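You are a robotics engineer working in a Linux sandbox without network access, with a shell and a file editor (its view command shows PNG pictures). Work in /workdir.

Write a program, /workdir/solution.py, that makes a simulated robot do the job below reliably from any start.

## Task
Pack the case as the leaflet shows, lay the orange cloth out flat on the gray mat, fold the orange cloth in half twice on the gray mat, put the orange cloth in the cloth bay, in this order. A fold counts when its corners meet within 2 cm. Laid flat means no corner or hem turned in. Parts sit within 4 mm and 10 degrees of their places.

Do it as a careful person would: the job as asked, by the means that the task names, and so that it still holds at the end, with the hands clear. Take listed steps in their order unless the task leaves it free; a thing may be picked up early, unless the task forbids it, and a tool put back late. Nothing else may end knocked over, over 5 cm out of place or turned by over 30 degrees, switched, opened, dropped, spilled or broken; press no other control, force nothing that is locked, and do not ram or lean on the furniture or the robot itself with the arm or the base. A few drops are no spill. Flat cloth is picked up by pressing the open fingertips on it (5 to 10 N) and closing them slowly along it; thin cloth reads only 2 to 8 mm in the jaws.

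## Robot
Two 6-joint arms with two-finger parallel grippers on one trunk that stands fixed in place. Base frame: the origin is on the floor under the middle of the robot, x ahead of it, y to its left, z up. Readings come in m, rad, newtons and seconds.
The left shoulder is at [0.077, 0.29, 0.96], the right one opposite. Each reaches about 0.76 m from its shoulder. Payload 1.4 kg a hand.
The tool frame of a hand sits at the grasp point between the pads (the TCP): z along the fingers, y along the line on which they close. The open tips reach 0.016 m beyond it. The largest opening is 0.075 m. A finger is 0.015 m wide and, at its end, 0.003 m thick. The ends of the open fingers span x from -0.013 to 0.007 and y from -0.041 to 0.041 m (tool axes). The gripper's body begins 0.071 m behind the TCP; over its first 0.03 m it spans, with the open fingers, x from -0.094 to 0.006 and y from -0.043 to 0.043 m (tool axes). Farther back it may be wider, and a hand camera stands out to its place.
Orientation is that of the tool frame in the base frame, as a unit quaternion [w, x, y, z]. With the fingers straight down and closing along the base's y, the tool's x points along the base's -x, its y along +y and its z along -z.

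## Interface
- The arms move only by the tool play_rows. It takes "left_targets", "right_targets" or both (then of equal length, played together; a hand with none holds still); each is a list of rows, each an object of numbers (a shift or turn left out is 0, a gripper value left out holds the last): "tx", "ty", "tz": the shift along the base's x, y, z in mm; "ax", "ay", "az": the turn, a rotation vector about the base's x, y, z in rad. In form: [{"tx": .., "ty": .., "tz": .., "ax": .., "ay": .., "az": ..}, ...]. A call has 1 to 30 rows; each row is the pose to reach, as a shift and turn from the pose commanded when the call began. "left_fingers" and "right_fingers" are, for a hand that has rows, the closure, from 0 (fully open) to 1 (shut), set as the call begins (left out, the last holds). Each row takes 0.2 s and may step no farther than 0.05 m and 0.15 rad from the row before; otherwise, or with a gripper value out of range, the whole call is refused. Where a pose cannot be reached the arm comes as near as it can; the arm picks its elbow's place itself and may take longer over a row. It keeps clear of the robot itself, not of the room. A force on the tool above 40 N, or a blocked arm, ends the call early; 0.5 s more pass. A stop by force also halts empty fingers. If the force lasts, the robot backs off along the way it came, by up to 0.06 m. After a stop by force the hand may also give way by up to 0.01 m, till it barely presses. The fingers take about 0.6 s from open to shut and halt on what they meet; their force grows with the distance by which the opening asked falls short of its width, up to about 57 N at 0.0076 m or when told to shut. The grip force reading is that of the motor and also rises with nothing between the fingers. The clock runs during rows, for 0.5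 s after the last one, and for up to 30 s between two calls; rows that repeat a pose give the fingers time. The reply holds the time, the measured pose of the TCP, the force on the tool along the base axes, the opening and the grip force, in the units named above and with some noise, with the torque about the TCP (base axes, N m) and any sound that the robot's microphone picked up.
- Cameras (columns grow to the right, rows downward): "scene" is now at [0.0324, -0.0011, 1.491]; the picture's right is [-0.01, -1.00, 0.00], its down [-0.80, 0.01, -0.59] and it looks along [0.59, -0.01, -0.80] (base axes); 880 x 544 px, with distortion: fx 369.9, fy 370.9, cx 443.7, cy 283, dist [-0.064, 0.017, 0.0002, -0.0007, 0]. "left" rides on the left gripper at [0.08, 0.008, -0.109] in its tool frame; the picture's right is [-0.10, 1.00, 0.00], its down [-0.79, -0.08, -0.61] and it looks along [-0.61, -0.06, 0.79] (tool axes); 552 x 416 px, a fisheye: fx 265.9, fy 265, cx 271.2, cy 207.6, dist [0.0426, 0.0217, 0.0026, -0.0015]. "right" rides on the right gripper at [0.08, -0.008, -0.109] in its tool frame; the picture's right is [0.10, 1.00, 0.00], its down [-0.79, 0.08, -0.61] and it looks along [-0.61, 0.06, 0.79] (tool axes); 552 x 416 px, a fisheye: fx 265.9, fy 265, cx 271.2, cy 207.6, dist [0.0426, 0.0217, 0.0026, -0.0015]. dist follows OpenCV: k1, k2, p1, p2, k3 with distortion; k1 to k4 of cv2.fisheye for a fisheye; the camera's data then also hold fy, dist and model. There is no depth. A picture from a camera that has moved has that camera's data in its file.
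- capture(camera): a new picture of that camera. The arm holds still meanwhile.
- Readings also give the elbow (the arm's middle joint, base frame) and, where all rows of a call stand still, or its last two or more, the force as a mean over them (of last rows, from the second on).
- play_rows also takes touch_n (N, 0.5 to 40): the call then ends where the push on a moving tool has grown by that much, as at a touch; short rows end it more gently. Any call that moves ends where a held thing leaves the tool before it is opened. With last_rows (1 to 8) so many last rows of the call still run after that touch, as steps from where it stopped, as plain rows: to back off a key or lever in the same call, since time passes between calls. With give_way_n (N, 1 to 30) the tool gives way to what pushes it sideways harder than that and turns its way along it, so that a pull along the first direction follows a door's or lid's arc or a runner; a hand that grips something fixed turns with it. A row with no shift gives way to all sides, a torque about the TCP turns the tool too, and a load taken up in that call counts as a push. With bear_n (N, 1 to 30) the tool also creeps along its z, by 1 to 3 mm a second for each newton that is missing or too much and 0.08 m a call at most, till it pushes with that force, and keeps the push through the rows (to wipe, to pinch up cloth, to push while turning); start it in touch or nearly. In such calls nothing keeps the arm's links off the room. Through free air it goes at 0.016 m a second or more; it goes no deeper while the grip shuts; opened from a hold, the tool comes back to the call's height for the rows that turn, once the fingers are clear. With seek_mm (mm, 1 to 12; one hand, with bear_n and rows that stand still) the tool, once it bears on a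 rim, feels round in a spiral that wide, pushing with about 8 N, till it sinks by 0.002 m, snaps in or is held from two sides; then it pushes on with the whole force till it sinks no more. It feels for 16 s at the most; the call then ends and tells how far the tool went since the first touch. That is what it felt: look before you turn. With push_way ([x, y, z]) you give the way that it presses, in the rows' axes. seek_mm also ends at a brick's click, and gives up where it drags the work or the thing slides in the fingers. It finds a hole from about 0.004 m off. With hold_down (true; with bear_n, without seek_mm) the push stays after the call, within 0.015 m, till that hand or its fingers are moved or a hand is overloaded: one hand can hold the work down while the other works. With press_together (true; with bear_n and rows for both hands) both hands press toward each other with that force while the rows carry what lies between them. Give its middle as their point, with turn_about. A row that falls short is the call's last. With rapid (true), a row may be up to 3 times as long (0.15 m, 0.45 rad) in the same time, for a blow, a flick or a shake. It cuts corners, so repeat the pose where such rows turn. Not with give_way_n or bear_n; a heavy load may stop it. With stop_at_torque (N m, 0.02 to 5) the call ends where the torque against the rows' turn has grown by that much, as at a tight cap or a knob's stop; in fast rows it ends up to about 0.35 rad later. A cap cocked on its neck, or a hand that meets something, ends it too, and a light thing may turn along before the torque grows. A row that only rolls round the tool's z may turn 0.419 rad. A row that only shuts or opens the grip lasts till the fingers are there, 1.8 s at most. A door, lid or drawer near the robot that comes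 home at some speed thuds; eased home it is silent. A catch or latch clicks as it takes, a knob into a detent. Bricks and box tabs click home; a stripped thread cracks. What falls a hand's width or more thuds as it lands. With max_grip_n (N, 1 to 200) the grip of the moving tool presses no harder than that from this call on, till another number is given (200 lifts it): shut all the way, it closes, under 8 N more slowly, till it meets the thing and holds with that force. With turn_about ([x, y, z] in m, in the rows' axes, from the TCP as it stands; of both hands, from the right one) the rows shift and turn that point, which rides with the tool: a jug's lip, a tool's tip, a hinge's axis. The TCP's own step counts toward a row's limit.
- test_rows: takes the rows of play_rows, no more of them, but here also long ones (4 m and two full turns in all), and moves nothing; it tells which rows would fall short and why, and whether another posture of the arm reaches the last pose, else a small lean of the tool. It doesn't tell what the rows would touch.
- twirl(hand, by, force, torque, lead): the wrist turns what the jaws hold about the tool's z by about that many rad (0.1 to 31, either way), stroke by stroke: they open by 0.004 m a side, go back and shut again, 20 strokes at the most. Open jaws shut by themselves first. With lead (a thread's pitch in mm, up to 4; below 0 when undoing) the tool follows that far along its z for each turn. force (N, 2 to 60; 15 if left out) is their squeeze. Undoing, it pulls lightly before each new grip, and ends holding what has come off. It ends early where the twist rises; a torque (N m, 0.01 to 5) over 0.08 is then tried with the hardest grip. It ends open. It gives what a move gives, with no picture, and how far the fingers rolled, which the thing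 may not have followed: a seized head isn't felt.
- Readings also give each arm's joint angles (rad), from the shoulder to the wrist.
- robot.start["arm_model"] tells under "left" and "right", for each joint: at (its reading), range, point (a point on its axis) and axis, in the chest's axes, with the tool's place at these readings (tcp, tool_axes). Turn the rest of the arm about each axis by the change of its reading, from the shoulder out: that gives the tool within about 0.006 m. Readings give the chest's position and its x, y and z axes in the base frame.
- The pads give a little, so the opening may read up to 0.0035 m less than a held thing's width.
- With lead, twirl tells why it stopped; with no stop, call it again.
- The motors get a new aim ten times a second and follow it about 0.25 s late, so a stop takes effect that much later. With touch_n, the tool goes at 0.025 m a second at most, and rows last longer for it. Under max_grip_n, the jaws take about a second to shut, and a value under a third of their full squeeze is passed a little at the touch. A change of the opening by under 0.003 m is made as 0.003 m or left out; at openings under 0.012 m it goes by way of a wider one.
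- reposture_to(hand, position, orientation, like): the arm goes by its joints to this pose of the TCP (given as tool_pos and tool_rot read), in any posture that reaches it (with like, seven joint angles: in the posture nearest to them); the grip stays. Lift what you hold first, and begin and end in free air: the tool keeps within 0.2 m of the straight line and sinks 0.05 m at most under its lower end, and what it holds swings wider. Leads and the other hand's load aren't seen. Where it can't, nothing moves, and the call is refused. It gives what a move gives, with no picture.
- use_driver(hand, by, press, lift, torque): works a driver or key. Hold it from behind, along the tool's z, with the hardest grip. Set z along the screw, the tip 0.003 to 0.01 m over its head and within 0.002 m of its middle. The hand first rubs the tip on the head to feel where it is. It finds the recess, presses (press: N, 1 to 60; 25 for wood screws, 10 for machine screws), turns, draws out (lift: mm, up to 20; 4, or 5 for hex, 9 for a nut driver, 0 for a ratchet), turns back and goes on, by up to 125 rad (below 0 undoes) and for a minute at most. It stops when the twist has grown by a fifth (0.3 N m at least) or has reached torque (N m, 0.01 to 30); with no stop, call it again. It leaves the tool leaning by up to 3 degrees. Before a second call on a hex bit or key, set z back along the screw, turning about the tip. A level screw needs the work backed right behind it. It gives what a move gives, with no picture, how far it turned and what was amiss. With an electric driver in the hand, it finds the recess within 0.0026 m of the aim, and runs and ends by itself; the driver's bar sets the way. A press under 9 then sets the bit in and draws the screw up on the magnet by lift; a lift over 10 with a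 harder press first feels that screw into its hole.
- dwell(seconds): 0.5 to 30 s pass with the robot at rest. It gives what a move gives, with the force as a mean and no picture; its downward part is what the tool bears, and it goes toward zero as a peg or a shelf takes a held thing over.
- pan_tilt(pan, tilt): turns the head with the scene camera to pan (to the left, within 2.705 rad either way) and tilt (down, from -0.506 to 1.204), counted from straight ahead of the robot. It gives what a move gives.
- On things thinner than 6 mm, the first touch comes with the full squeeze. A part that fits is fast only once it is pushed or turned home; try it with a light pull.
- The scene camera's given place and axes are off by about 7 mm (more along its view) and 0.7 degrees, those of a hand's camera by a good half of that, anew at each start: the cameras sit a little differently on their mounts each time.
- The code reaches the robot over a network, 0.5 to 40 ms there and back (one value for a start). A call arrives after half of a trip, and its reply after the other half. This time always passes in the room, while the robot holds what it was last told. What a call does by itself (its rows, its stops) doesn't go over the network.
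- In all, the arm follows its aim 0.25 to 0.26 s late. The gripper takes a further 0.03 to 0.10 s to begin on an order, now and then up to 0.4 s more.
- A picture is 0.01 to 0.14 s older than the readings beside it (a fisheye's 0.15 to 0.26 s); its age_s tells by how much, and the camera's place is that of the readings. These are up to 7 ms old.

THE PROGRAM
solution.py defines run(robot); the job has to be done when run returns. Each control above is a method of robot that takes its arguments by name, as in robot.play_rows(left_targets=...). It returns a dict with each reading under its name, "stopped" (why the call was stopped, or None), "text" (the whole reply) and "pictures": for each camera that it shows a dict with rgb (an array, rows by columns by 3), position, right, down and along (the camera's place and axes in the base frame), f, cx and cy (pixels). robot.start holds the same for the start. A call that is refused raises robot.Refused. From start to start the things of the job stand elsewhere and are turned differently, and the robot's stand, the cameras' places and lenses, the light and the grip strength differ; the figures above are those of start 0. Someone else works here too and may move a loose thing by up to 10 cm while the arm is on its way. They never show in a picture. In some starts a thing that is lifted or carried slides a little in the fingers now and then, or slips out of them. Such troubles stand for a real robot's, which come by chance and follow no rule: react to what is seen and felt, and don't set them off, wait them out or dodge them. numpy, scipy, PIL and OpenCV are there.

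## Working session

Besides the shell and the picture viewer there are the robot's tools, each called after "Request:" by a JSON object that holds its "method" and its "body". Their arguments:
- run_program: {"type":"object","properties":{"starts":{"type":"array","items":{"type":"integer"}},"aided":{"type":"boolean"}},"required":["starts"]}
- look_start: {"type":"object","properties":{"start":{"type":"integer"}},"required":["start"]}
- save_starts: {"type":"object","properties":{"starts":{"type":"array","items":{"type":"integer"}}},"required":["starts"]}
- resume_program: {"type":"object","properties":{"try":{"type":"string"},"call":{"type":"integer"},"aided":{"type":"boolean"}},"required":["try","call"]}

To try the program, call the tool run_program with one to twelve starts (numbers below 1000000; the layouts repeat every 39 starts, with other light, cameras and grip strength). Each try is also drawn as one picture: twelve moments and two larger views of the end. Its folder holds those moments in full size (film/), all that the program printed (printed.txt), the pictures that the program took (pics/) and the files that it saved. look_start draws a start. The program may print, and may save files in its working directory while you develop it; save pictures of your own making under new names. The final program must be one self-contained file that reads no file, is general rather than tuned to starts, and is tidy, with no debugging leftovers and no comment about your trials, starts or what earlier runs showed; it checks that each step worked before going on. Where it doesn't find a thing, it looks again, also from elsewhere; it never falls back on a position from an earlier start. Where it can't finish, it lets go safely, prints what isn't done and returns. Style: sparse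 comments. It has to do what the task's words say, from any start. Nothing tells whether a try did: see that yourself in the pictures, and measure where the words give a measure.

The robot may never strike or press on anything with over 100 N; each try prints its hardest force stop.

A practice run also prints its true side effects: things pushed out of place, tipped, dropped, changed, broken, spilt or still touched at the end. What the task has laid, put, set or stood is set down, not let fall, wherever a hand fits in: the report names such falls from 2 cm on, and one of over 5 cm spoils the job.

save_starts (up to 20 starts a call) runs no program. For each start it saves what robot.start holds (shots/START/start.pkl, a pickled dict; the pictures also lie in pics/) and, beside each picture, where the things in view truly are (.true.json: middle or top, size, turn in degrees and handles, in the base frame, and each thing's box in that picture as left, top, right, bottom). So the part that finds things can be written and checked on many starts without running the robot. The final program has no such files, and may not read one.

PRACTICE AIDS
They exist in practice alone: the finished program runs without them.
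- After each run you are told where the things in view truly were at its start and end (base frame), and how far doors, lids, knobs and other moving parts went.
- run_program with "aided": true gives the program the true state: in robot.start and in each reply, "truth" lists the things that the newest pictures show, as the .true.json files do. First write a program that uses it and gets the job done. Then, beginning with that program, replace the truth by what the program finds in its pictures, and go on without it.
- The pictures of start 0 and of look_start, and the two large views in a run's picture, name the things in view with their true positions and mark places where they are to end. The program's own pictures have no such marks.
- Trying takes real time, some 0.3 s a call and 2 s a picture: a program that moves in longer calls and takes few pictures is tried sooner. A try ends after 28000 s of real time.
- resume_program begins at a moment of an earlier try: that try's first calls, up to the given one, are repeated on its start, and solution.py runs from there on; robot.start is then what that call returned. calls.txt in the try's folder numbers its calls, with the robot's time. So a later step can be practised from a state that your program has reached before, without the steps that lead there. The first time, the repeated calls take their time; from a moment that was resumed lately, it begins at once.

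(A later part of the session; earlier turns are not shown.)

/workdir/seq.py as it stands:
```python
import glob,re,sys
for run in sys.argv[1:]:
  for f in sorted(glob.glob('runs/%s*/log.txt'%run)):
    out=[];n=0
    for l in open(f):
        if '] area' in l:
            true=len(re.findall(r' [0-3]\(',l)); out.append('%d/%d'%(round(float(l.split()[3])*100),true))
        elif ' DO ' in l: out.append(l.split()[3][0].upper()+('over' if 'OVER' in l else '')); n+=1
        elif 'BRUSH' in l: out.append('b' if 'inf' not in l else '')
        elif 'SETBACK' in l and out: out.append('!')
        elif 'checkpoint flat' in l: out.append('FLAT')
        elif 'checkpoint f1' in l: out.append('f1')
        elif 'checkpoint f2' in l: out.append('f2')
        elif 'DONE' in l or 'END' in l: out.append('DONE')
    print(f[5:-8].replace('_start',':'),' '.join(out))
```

```bash
cd /workdir; python3 seq.py 053 | cut -c1-260; python3 rel.py 053 | sed 's/| top[^|]*//g; s/| hel[^|]*//g; s/| arr[^|]*//g; s/| lat[^|]*//g; s/| way[^|]*//g; s/| str[^|]*//g' | cut -c1-420
```

```text
053:0 28/2 D 32/2 L 90/4 95/4 97/4 97/4 FLAT 49/2 f1 26/1 F 33/2 L 90/4 91/4 93/4 L 91/4 b 89/4  b 92/4 94/4 96/4 96/4 FLAT 48/2 f1
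053:1 27/3 D 33/3 L 94/4 96/4 97/4 98/4 FLAT 50/2 f1 25/1 f2 26/1 F 42/2 L 82/4 L 88/4 b 86/4 b 89/4 94/4 b 93/4 96/4 FLAT 48/2 f1 25/1 f2 DONE
053:11 31/3 L ! 32/2 L ! 32/2 F 44/1 L 83/3 L 83/4 b 82/4    b 79/4 b 77/4 Lover 63/2 L 92/4 98/4 98/4 FLAT 50/2 f1 25/1 f2 DONE
053:19 28/2 D 30/2 L 94/4 96/4 98/4 FLAT 50/2 f1 26/1 f2 DONE
053:25 28/3 D 31/3 L 90/3 96/4 97/4 FLAT 49/2 f1 27/1 F 42/1 L 61/3 L 91/4 94/4 96/4 FLAT 50/2 f1 27/1 F 42/3 L 60/3 L 92/4 97/4 FLAT
053:32 29/1 L 82/3 L 92/4   b 92/4 b ! 92/4 95/4 96/4 FLAT 48/2 f1 26/1 f2 DONE
053:33 29/2 D 33/3 L 89/4 94/4 95/4 95/4 FLAT 49/2 f1 ! 49/2 f1 ! 49/2 f1 ! 49/2 f1 26/1 F 32/2 L 38/3 L ! 40/2 L 53/3 D 54/3 L 93/4
053:35 27/2 L 59/3 L 86/4 93/4 96/4 98/4 FLAT 48/2 f1 ! 48/2 f1 26/1 f2 28/1 F 42/2 L 55/2 L 77/3 L 91/4    b 91/4 b 90/4 b 92/4 94/4
053:4 24/2 L 47/2 L 82/4 92/4 92/4 94/4 95/4 FLAT 48/2 f1 25/1 f2 DONE
053:5 28/3 D 27/2 L 25/3 F 34/1 L 42/3 L 89/2 L 83/2 b 87/3 Lover 60/1 L 83/3 L 89/3 b 86/3 90/3 Lover 58/1 L 88/4 L 83/3 b
053:7 28/3 D 33/2 L 90/4 96/4 96/4 96/4 FLAT 48/2 f1 24/1 f2 DONE
053:8 23/3 D 25/4 L 21/3 F ! 21/3 L ! 22/2 L 51/2 D 72/3 L 94/4 96/4 FLAT 49/2 f1 26/1 f2 DONE
053_start0  {2.2@57} | - 6,3,1 -4,3,0 0,0,9 [10] L136 136 114 132 BAD L120 271 129 264 {1.9@56} 
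053_start1  {2.9@14} | - 3,-3,0 3,1,2 -1,-7,-1 [9] L137 134 128 128 | shu 3,-3,1 -1,0,1 -2,-11,0 [11] | bay 3,-1,1 5,1,2 2,-13,2 [14] | - 3,-1,1 5,1,2 2,-13,2 [14] L136 119 152 139 BAD L122 274 123 263 {1.9@57} | - 2,2,3 4,6,4 19,5,8 [21] L137 131 132 132 | shu -1,3,1 0,6,1 12,6,6 [14] | bay 1,1,4 4,2,4 10,-5,8 [13]
053_start11  {2.2@57} | - 23,-3,-2 7,-4,25 7,-8,31 [37] L140 133 128 128 | shu 18,0,-2 3,-1,13 3,-3,20 [26] | bay 13,0,8 7,-4,24 -1,-16,27 [31]
053_start19  {2.2@50} | - 6,-1,0 -4,7,0 1,2,3 [12] L136 143 120 135 | shu 5,0,1 -7,6,0 -2,-2,3 [13] | bay 4,0,1 2,4,3 4,-8,3 [12]
053_start25  {2.3@59} | - 4,-2,0 -20,12,3 -17,10,6 [27] L138 151 123 131 BAD L130 272 128 266 {2.0@58} | - -3,3,3 -9,26,0 -2,28,5 [28] L138 148 122 143 BAD
053_start32  {3.7@15} | - 0,6,2 1,8,7 -4,-1,5 [10] L137 136 134 134 | shu -1,7,1 0,10,3 -6,1,3 [10] | bay 0,4,4 8,5,6 1,-4,4 [11]
053_start33  {8.1@27} L126 268 131 260 {6.2@26} L124 268 132 263 {7.0@23} L126 269 132 264 {2.4@49} | - 2,-4,1 0,16,1 0,12,7 [20] L138 142 114 134 BAD
053_start35  {7.3@17} L129 271 129 262 {4.6@6} | - 0,4,4 -8,-4,14 -6,-9,18 [21] L137 136 133 135 | shu -2,4,4 -6,-5,11 -4,-8,13 [15] | bay -1,1,6 -6,-9,10 -7,-12,14 [19] | - -1,1,6 -6,-9,10 -7,-12,14 [19] L134 138 140 139 BAD
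053_start4  {2.3@56} | - -1,2,0 5,16,8 5,3,24 [24] L140 135 118 138 | shu -3,2,0 2,17,4 1,8,10 [17] | bay -2,-1,3 5,8,12 -4,-7,8 [17]
053_start7  {3.1@57} | - 8,-1,1 -12,-9,7 2,-6,3 [22] L126 119 141 124 | shu 3,-3,2 -14,-10,9 0,-7,4 [19] | bay 2,-1,2 -12,-4,7 -2,-11,4 [15]
053_start8  {4.6@10} | - 9,1,2 12,7,12 0,-2,10 [18] L141 134 133 127 | shu 9,1,2 11,7,9 0,-2,9 [15] | bay 8,0,3 14,5,9 8,-4,9 [17]
```

```bash
cd /workdir; grep -H "STOP\|SHORT\|SETBACK\|BADFOLD" runs/053_start*/log.txt | sed 's/runs.053_start//; s/.log.txt//; s/out of reach, approached as far as the arm can//; s/(the readings.*//' | cut -c1-170
```

```text
0:[135 248s] BADFOLD 2
0:[340 615s] DEVSTOP
1:[163 302s] BADFOLD 2
1:[359 613s]   STOP stopped in row 1 (right hand): the force on the tool passed its limit at 40 N 
11:[20 35s]   SHORT right hand : row 5 (row 5: the arm would meet the robot's body; short by 0.008 m and 0.07 rad)
11:[21 36s]   SHORT right hand : row 1 (row 1: the arm would meet the robot's body; short by 0.009 m and 0.105 rad)
11:[22 37s]   SHORT right hand : row 1 (row 1: the arm would meet the robot's body; short by 0.01 m and 0.105 rad)
11:[22 37s] SETBACK the arm fell short
11:[23 38s]   SHORT right hand : row 1 (row 1: the arm would meet the robot's body; short by 0.033 m and 0.035 rad)
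11:[31 47s]   STOP stopped in row 5 (left hand): the force on the tool passed its limit at 45 N 
11:[34 50s]   STOP stopped in row 4 (left hand): the force on the tool passed its limit at 47 N 
11:[48 68s]   SHORT right hand : row 5 (row 5: the arm would meet the robot's body; short by 0.006 m and 0.035 rad)
11:[49 69s]   SHORT right hand : row 1 (row 1: the arm would meet the robot's body; short by 0.01 m and 0.122 rad)
11:[50 70s]   SHORT right hand : row 1 (row 1: the arm would meet the robot's body; short by 0.01 m and 0.122 rad)
11:[50 70s] SETBACK the arm fell short
11:[51 71s]   SHORT right hand : row 1 (row 1: the arm would meet the robot's body; short by 0.033 m and 0.017 rad)
11:[59 80s]   STOP stopped in row 5 (left hand): the force on the tool passed its limit at 46 N 
11:[62 83s]   STOP stopped in row 4 (left hand): the force on the tool passed its limit at 46 N 
19:[72 140s]   SHORT right hand : row 2 (row 2: the arm would meet the other arm; short by 0.019 m and 0.017 rad)
19:[80 149s]   SHORT right hand : row 2 (row 2: the arm would meet the other arm; short by 0.015 m and 0.0 rad)
19:[141 250s]   STOP stopped in row 1 (right hand): the force on the tool passed its limit at 40 N 
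25:[70 140s]   SHORT left hand : row 2 (row 2: the arm would meet the robot's body; short by 0.006 m and 0.017 rad)
25:[123 220s] BADFOLD 2
25:[267 455s] BADFOLD 2
25:[369 633s] DEVSTOP
32:[73 136s]   SHORT left hand : row 22 (row 22: the arm would meet the other arm; short by 0.005 m and 0.052 rad)
32:[73 136s] SETBACK the arm fell short
32:[153 278s]   SHORT left hand : row 2 (row 2: the arm would meet the robot's body; short by 0.007 m and 0.017 rad)
33:[126 234s] SETBACK the cloth was not pinched
33:[146 271s] SETBACK the cloth was not pinched
33:[166 308s] SETBACK the cloth was not pinched
33:[194 355s] BADFOLD 2
33:[258 457s] SETBACK the cloth was not pinched
33:[339 601s] DEVSTOP
35:[134 239s] SETBACK the cloth was not pinched
35:[198 349s] BADFOLD 2
35:[355 614s] DEVSTOP
4:[88 158s]   SHORT right hand : row 2 (row 2: the arm would meet the other arm; short by 0.017 m and 0.017 rad)
4:[96 167s]   SHORT right hand : row 2 (row 2: the arm would meet the other arm; short by 0.019 m and 0.0 rad)
5:[372 653s] DEVSTOP
7:[81 155s]   SHORT right hand : row 3 (row 3: the arm would meet the other arm; short by 0.013 m and 0.07 rad)
7:[148 259s]   STOP stopped in row 1 (right hand): the force on the tool passed its limit at 40 N 
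8:[31 72s]   STOP stopped in row 2 (right hand): the held thing left the tool; the commanded pose is now the measured one
8:[67 132s] SETBACK the cloth was not pinched
8:[88 167s] SETBACK the cloth was not pinched
```

```bash
cd /workdir; wc -l src/*.py; cat mk.sh; cat mkfinal.py
```

```text
   249 src/a_geom.py
   268 src/b_edges.py
   420 src/c_arm.py
   131 src/d_parts.py
   168 src/e_find.py
   157 src/f_plan.py
   427 src/g_pack.py
   185 src/h_pinch.py
   162 src/i_outline.py
   225 src/j_cloth.py
   249 src/k_spread.py
   222 src/l_fold.py
    24 src/m_main.py
  2887 total
#!/bin/bash
cat /workdir/src/[a-y]_*.py /workdir/devtail.py $1 > /workdir/solution.py; python3 -m py_compile /workdir/solution.py; date
import glob,re,subprocess,sys
out=sys.argv[1] if len(sys.argv)>1 else '/workdir/solution.py'
text=''.join(open(f).read() for f in sorted(glob.glob('/workdir/src/[a-y]_*.py')))
text='\n'.join(l for l in text.split('\n') if not l.rstrip().endswith('# DEV'))
text=re.sub(r'\n{4,}','\n\n\n',text)
open(out,'w').write(text)
compile(text,out,'exec')
print(len(text.split('\n')),'lines; longest',max(map(len,text.split('\n'))))
```

```bash
cd /workdir; cat src/l_fold.py; cat src/m_main.py
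```

```text
STEPS = 60
DOUBLING = np.array([(-0.02, 0, 0.22), (0.04, 0, 0.188), (0.1, 0, 0.158), (0.144, 0, 0.125), (0.137, 0, 0.099),
                     (0.107, 0, 0.079), (0.066, 0, 0.052), (0.023, 0, 0.021), (0.016, 0, 0.002)])
DRAWING = np.array([(-0.024, 0.195, 0.005), (-0.016, 0.16, 0.045), (-0.008, 0.12, 0.055), (0.007, 0.04, 0.045),
                    (0.017, -0.02, 0.018), (0.022, -0.048, 0.005)])
PAIR_BITE, STACK_BITE, LEEWAY, TRAIL, LOWER_HALF = 0.026, 0.025, 0.007, 0.7, 0.125
# How thick two and four layers are taken to be, at the first try to grip them and at the next ones.
PAIR, STACK = (0.0009, 0.0016, 0.0003), (0.005, 0.0032, 0.002)
# The shortest and the longest that the right, far, left and near sides of a true fold are.
HALVED = np.array([(0.117, 0.256, 0.117, 0.252), (0.141, 0.283, 0.141, 0.276)])
QUARTERED = np.array([(0.123, 0.115, 0.115, 0.119), (0.15, 0.148, 0.144, 0.143)])


def is_folded(outline, bounds):
    """Whether the outline has such sides; layers whose corners miss each other by 2 cm make one of them 1 cm longer."""
    quad, sides = outline.quad(), bounds.mean(0)
    return bool(quad and np.all(np.clip(sides_of(quad), *bounds) == sides_of(quad))
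                and abs(outline.area / (sides[0] * sides[1]) - 1) < 0.1 and outline.on_mat(0.012))


class Folder:
    """Folds the flat cloth twice and puts it in its bay. A quad's corners count from the near right one."""

    def __init__(self, hands):
        self.hands, self.rig, self.room = hands, hands.rig, hands.room
        self.bay = apply(hands.site.poses["case"], vec(*BAY, BAY_Z))
        self.pair = self.stack = None

    def halving(self, quad):
        """Both hands lift the cloth by its near hem, trail its far half on the mat and come back over that."""
        grips = {self.rig.left: Grip(quad[3], True), self.rig.right: Grip(quad[0], False)}
        x, y, _ = self.hands.mat
        middle = vec(max(0.305, x - 0.135), np.clip(0.07, y - 0.05, y + 0.045), TABLE_Z)
        routes, turns = {}, {}
        for arm, grip in grips.items():
            hem = middle + (0, arm.side * (SIDE / 2 - FROM_SIDE - 0.003), 0.002)
            routes[arm] = [*curve(grip.point, hem - (0.04, 0, 0), 0.245, RISING), *(hem + DOUBLING)]
            turns[arm] = np.minimum(np.arange(len(routes[arm])) / 4, 1) * wrap(-arm.side * np.pi / 2 - heading_of(grip.along))
        return Handling(self.room, routes, {arm: heading_of(grip.into) for arm, grip in grips.items()}, turns,
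                        slides={arm: vec(-0.02, 0, 0) for arm in grips}, slack=0.2)

    def misses(self, fold, reach):
        """How far each hand's landing is from its place over the corner under it, and whether both are seen."""
        corners, misses = Outline(self.rig.scene(), self.hands.site).corners, {}
        true_cloth(self.rig, 'trailed' if reach > 0.04 else 'late')  # DEV
        for arm, route in fold.routes.items():
            expected = route[-1] + (-DOUBLING[-1, 0], arm.side * FROM_SIDE, 0)
            seen = [(corner.point - expected) * (1, 1, 0) for corner in corners
                    if corner.flaw < 2 and corner.inward @ vec(1, -arm.side, 0) > 1.2 and norm(corner.point - expected) < reach]
            if seen:
                misses[arm] = min(seen, key=norm)
        log('   misses', {a.name: (m[:2] * 1000).round().tolist() for a, m in misses.items()})  # DEV
        left, right = (misses.get(arm, sum(misses.values(), np.zeros(3))) for arm in fold.arms)
        excess = vec(0, max(left[1] - right[1] - 0.003, 0) / 2, 0)
        return dict(zip(fold.arms, (left - excess, right + excess))), len(misses) == 2

    def halve(self, fold):
        """The trailing corners slide back as the cloth doubles over, so they are looked at before that and after it."""
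        hands, turn = self.hands, fold.count - 5
        self.pair, self.stack = itertools.cycle(PAIR), itertools.cycle(STACK)
        hands.pinch(fold)
        hands.carry(fold, 1, 5, 0.03)
        peek(hands, 'hanging')  # DEV
        for again in (True, True, False):
            hands.carry(fold, 6, turn, 0.03)
            misses, sound = self.misses(fold, 0.06)
            if sound or not again:
                break
            self.rig.play(self.rig.lines(fold.poses(range(turn, 4, -1), 0.015 * UP), rest=2))
        fold.shift(misses)
        hands.carry(fold, turn + 1, turn + 2, 0.015)
        fold.shift({arm: np.clip(miss, -0.016, 0.016) for arm, miss in self.misses(fold, 0.03)[0].items()})
        hands.carry(fold, turn + 3, step=0.015)
        peek(hands, 'arrived')  # DEV
        hands.open_out(fold, -1, {arm: vec(-1, 0, 0) for arm in fold.arms})
        hands.withdraw(fold)

    @staticmethod
    def across(quad, right, left):
        """Points of the right and the left side, this far from their near corners."""
        near_right, far_right, far_left, near_left = (corner.point for corner in quad)
        return near_right + right * unit(far_right - near_right), near_left + left * unit(far_left - near_left)

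    def quartering(self, quad):
        """The left hand takes both layers of the right side over to the left one, with its fingertips trailing."""
        arm, (start, end) = self.rig.left, self.across(quad, 0.061, 0.061)
        into = unit(end - start)
        route = curve(start + PAIR_BITE * into, end - (PAIR_BITE - 0.008) * into + 0.008 * UP, 0.095, TURNING)
        fold = Handling(self.room, {arm: route}, {arm: heading_of(into)}, slides={arm: 0.05 * into + 0.004 * UP},
                        opening=PAIR_BITE + LEEWAY, slack=0.15, dips=np.outer((0, 0, 0.2, 0.5, 0.8, 1, 1, 1), TRAIL * into))
        fold.into, fold.corner = into, quad[3].point
        return fold

    def extent(self, fold):
        """Where the cloth begins and ends along its near side, counted from the corner that stays."""
        rim = Outline(self.rig.scene(), self.hands.site).rim - fold.corner
        strip = rim[np.abs(rim @ np.cross(fold.into, UP) - 0.019) < 0.011] @ fold.into
        ends = [np.median(end) if len(end) else 0.0 for end in (strip[strip < -0.06], strip[strip > -0.03])]
        log('   extent', np.round(ends, 4) * 1000)  # DEV
        return ends

    def quarter(self, fold):
        """Turns the side over, then draws it on till the crease has rolled to the middle."""
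        hands = self.hands
        hands.plough(fold, next(self.pair), 2.0, thickest=0.0058)
        hands.carry(fold, 1, 4, 0.02)
        crease, hem = self.extent(fold)
        if hem - crease > 0.19:
            self.rig.play(self.rig.lines(fold.poses([3, 2, 1, 0]), 0.02))
            hands.open_out(fold, 0, {self.rig.left: -fold.into})
            hands.withdraw(fold, 0)
            raise Setback("the lower layer stayed behind")
        true_cloth(self.rig, 'top')  # DEV
        fold.shift({self.rig.left: 0.012 * UP})
        hands.carry(fold, 5, step=0.02)
        for _ in range(3):
            surplus = hem - self.extent(fold)[0] - LOWER_HALF
            true_cloth(self.rig, 'arrived')  # DEV
            if not 0.001 < surplus < 0.03:
                break
            fold.shift({self.rig.left: min(1.8 * surplus, 0.016) * fold.into})
            hands.carry(fold, fold.count - 1, step=0.01)
        fold.shift({self.rig.left: -0.012 * UP})
        hands.carry(fold, fold.count - 1, step=0.01)
        hands.sweep(fold)
        hands.withdraw(fold)

    def stowing(self, quad):
        """The right hand takes the stack by its last crease and draws it over the case's wall, so that it never hangs."""
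        arm, crease = self.rig.right, self.across(quad, 0.085, 0.085)[0]
        into = unit(quad[3].point + quad[2].point - quad[1].point - quad[0].point)
        grip = crease + STACK_BITE * into
        route = [grip, grip + 0.014 * UP, *apply(self.hands.site.poses["case"], DRAWING + (*BAY, BAY_Z))]
        turns = np.clip(np.arange(len(route)) - 1, 0, 1) * wrap(np.pi / 2 - heading_of(into))
        stow = Handling(self.room, {arm: route}, {arm: heading_of(into)}, {arm: turns}, opening=STACK_BITE + LEEWAY, slack=0.2)
        stow.into, stow.corner = into, quad[3].point + 0.036 * quad[3].inward
        return stow

    def stow(self, stow):
        hands = self.hands
        hands.plough(stow, next(self.stack), 6.0, stow.corner)
        hands.carry(stow, 1, 3, 0.02)
        hands.carry(stow, 4, step=0.02)
        peek(hands, 'arrived')  # DEV
        hands.open_out(stow, -1, {self.rig.right: vec(0, -1, 0)})
        hands.withdraw(stow)

    def stowed(self):
        """Whether the folded cloth lies inside its bay."""
        self.rig.park([self.rig.right])
        self.rig.face(self.bay)
        outline = Outline(self.rig.scene(), self.hands.site, BAY_Z + 0.004)
        true_cloth(self.rig, 'bay')  # DEV
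        if outline.area < 0.2 * SIDE ** 2:
            return False
        own = apply(inverse(self.hands.site.poses["case"]), outline.rim)[:, :2] - BAY
        log('in bay', outline.area / SIDE ** 2, own.min(0), own.max(0), sides_of(q) if (q := outline.quad()) else '')  # DEV
        quad = outline.quad()
        if FORCE_REDO and FORCE_REDO.pop(): return False  # DEV
        return bool(np.all(np.abs(own) < BAY_HALF + 0.004) and quad and sides_of(quad)[3] < 0.143)


class ClothJob:
    """Takes the cloth from a heap to its bay; each step is chosen by how the cloth is seen to lie."""

    def __init__(self, rig, bodies):
        self.hands = Hands(rig, bodies)
        self.spreader, self.folder = Spreader(self.hands), Folder(self.hands)
        self.folds = 0

    def step(self):
        """Tells whether the cloth is stowed."""
        outline, folder, folds = self.hands.survey(), self.folder, self.folds
        quad = outline.quad()
        if folds == 2 and is_folded(outline, QUARTERED) and (stow := folder.stowing(quad)).feasible:
            checkpoint('f2', self.hands.rig)  # DEV
            inspect(self.hands, quad)  # DEV
            folder.stow(stow)
            return folder.stowed()
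        if folds and is_folded(outline, HALVED) and (fold := folder.quartering(quad)).feasible:
            checkpoint('f1', self.hands.rig)  # DEV
            self.folds = 2
            folder.quarter(fold)
            return False
        self.folds = 0
        if folds and outline.area < 0.7 * SIDE ** 2:
            log('BADFOLD', folds)  # DEV
            print("The fold is not true; starting over.")
            self.spreader.areas = []
            self.spreader.begin([corner.point for corner in quad[1:3]] if quad else (), 4.0)
            if outline.area < 0.4 * SIDE ** 2:
                self.spreader.fetch(outline, quad[3:] if quad else [])
                return False
        ready = is_flat(outline) and (fold := folder.halving(quad)).feasible
        if (not ready and self.spreader.brush(outline)) or self.spreader.smooth(outline, not ready):
            return False
        if ready:
            checkpoint('flat', self.hands.rig)  # DEV
            self.folds = 1
            folder.halve(fold)
        else:
            self.spreader.rearrange(outline)
        return False

    def do(self):
        hands, setbacks = self.hands, 0
        hands.stand_by(hands.arms)
        for _ in range(STEPS):
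            _now[0] - T0[0] > LIMIT and DEVSTOP()  # DEV
            try:
                if self.step():
                    return
                setbacks = 0
            except (Setback, Unfinished) as setback:
                log('SETBACK', setback)  # DEV
                print("Trying again:", setback)
                hands.clear()
                if (setbacks := setbacks + 1) > 7:
                    break
        raise Unfinished("the cloth is not folded and stowed")


def run(robot):
    rig, packer, job = Rig(robot), None, None
    try:
        views = rig.calibrate()
        packer = Packer(rig)
        packer.do(views)
        checkpoint('packed', rig)  # DEV
        T0[0] = _now[0]  # DEV
        rig.park([rig.right], OPEN)
        job = ClothJob(rig, [part.body()[::3] for part in packer.parts])
        job.do()
        print("The case is packed and the cloth lies folded in its bay.")
    except (Setback, Unfinished, robot.Refused) as reason:
        log(traceback.format_exc())  # DEV
        loose = [row[0] for step in LEAFLET for row in step] if packer is None else [
            part.name for part in packer.parts if not part.packed]
        print("Stopped: %s. Not done: %sthe cloth." % (reason, "".join("the %s, " % name for name in loose)))
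        with contextlib.suppress(Setback, Unfinished, robot.Refused):
            if job:
                job.hands.clear()
            elif packer:
                packer.give_up()
```

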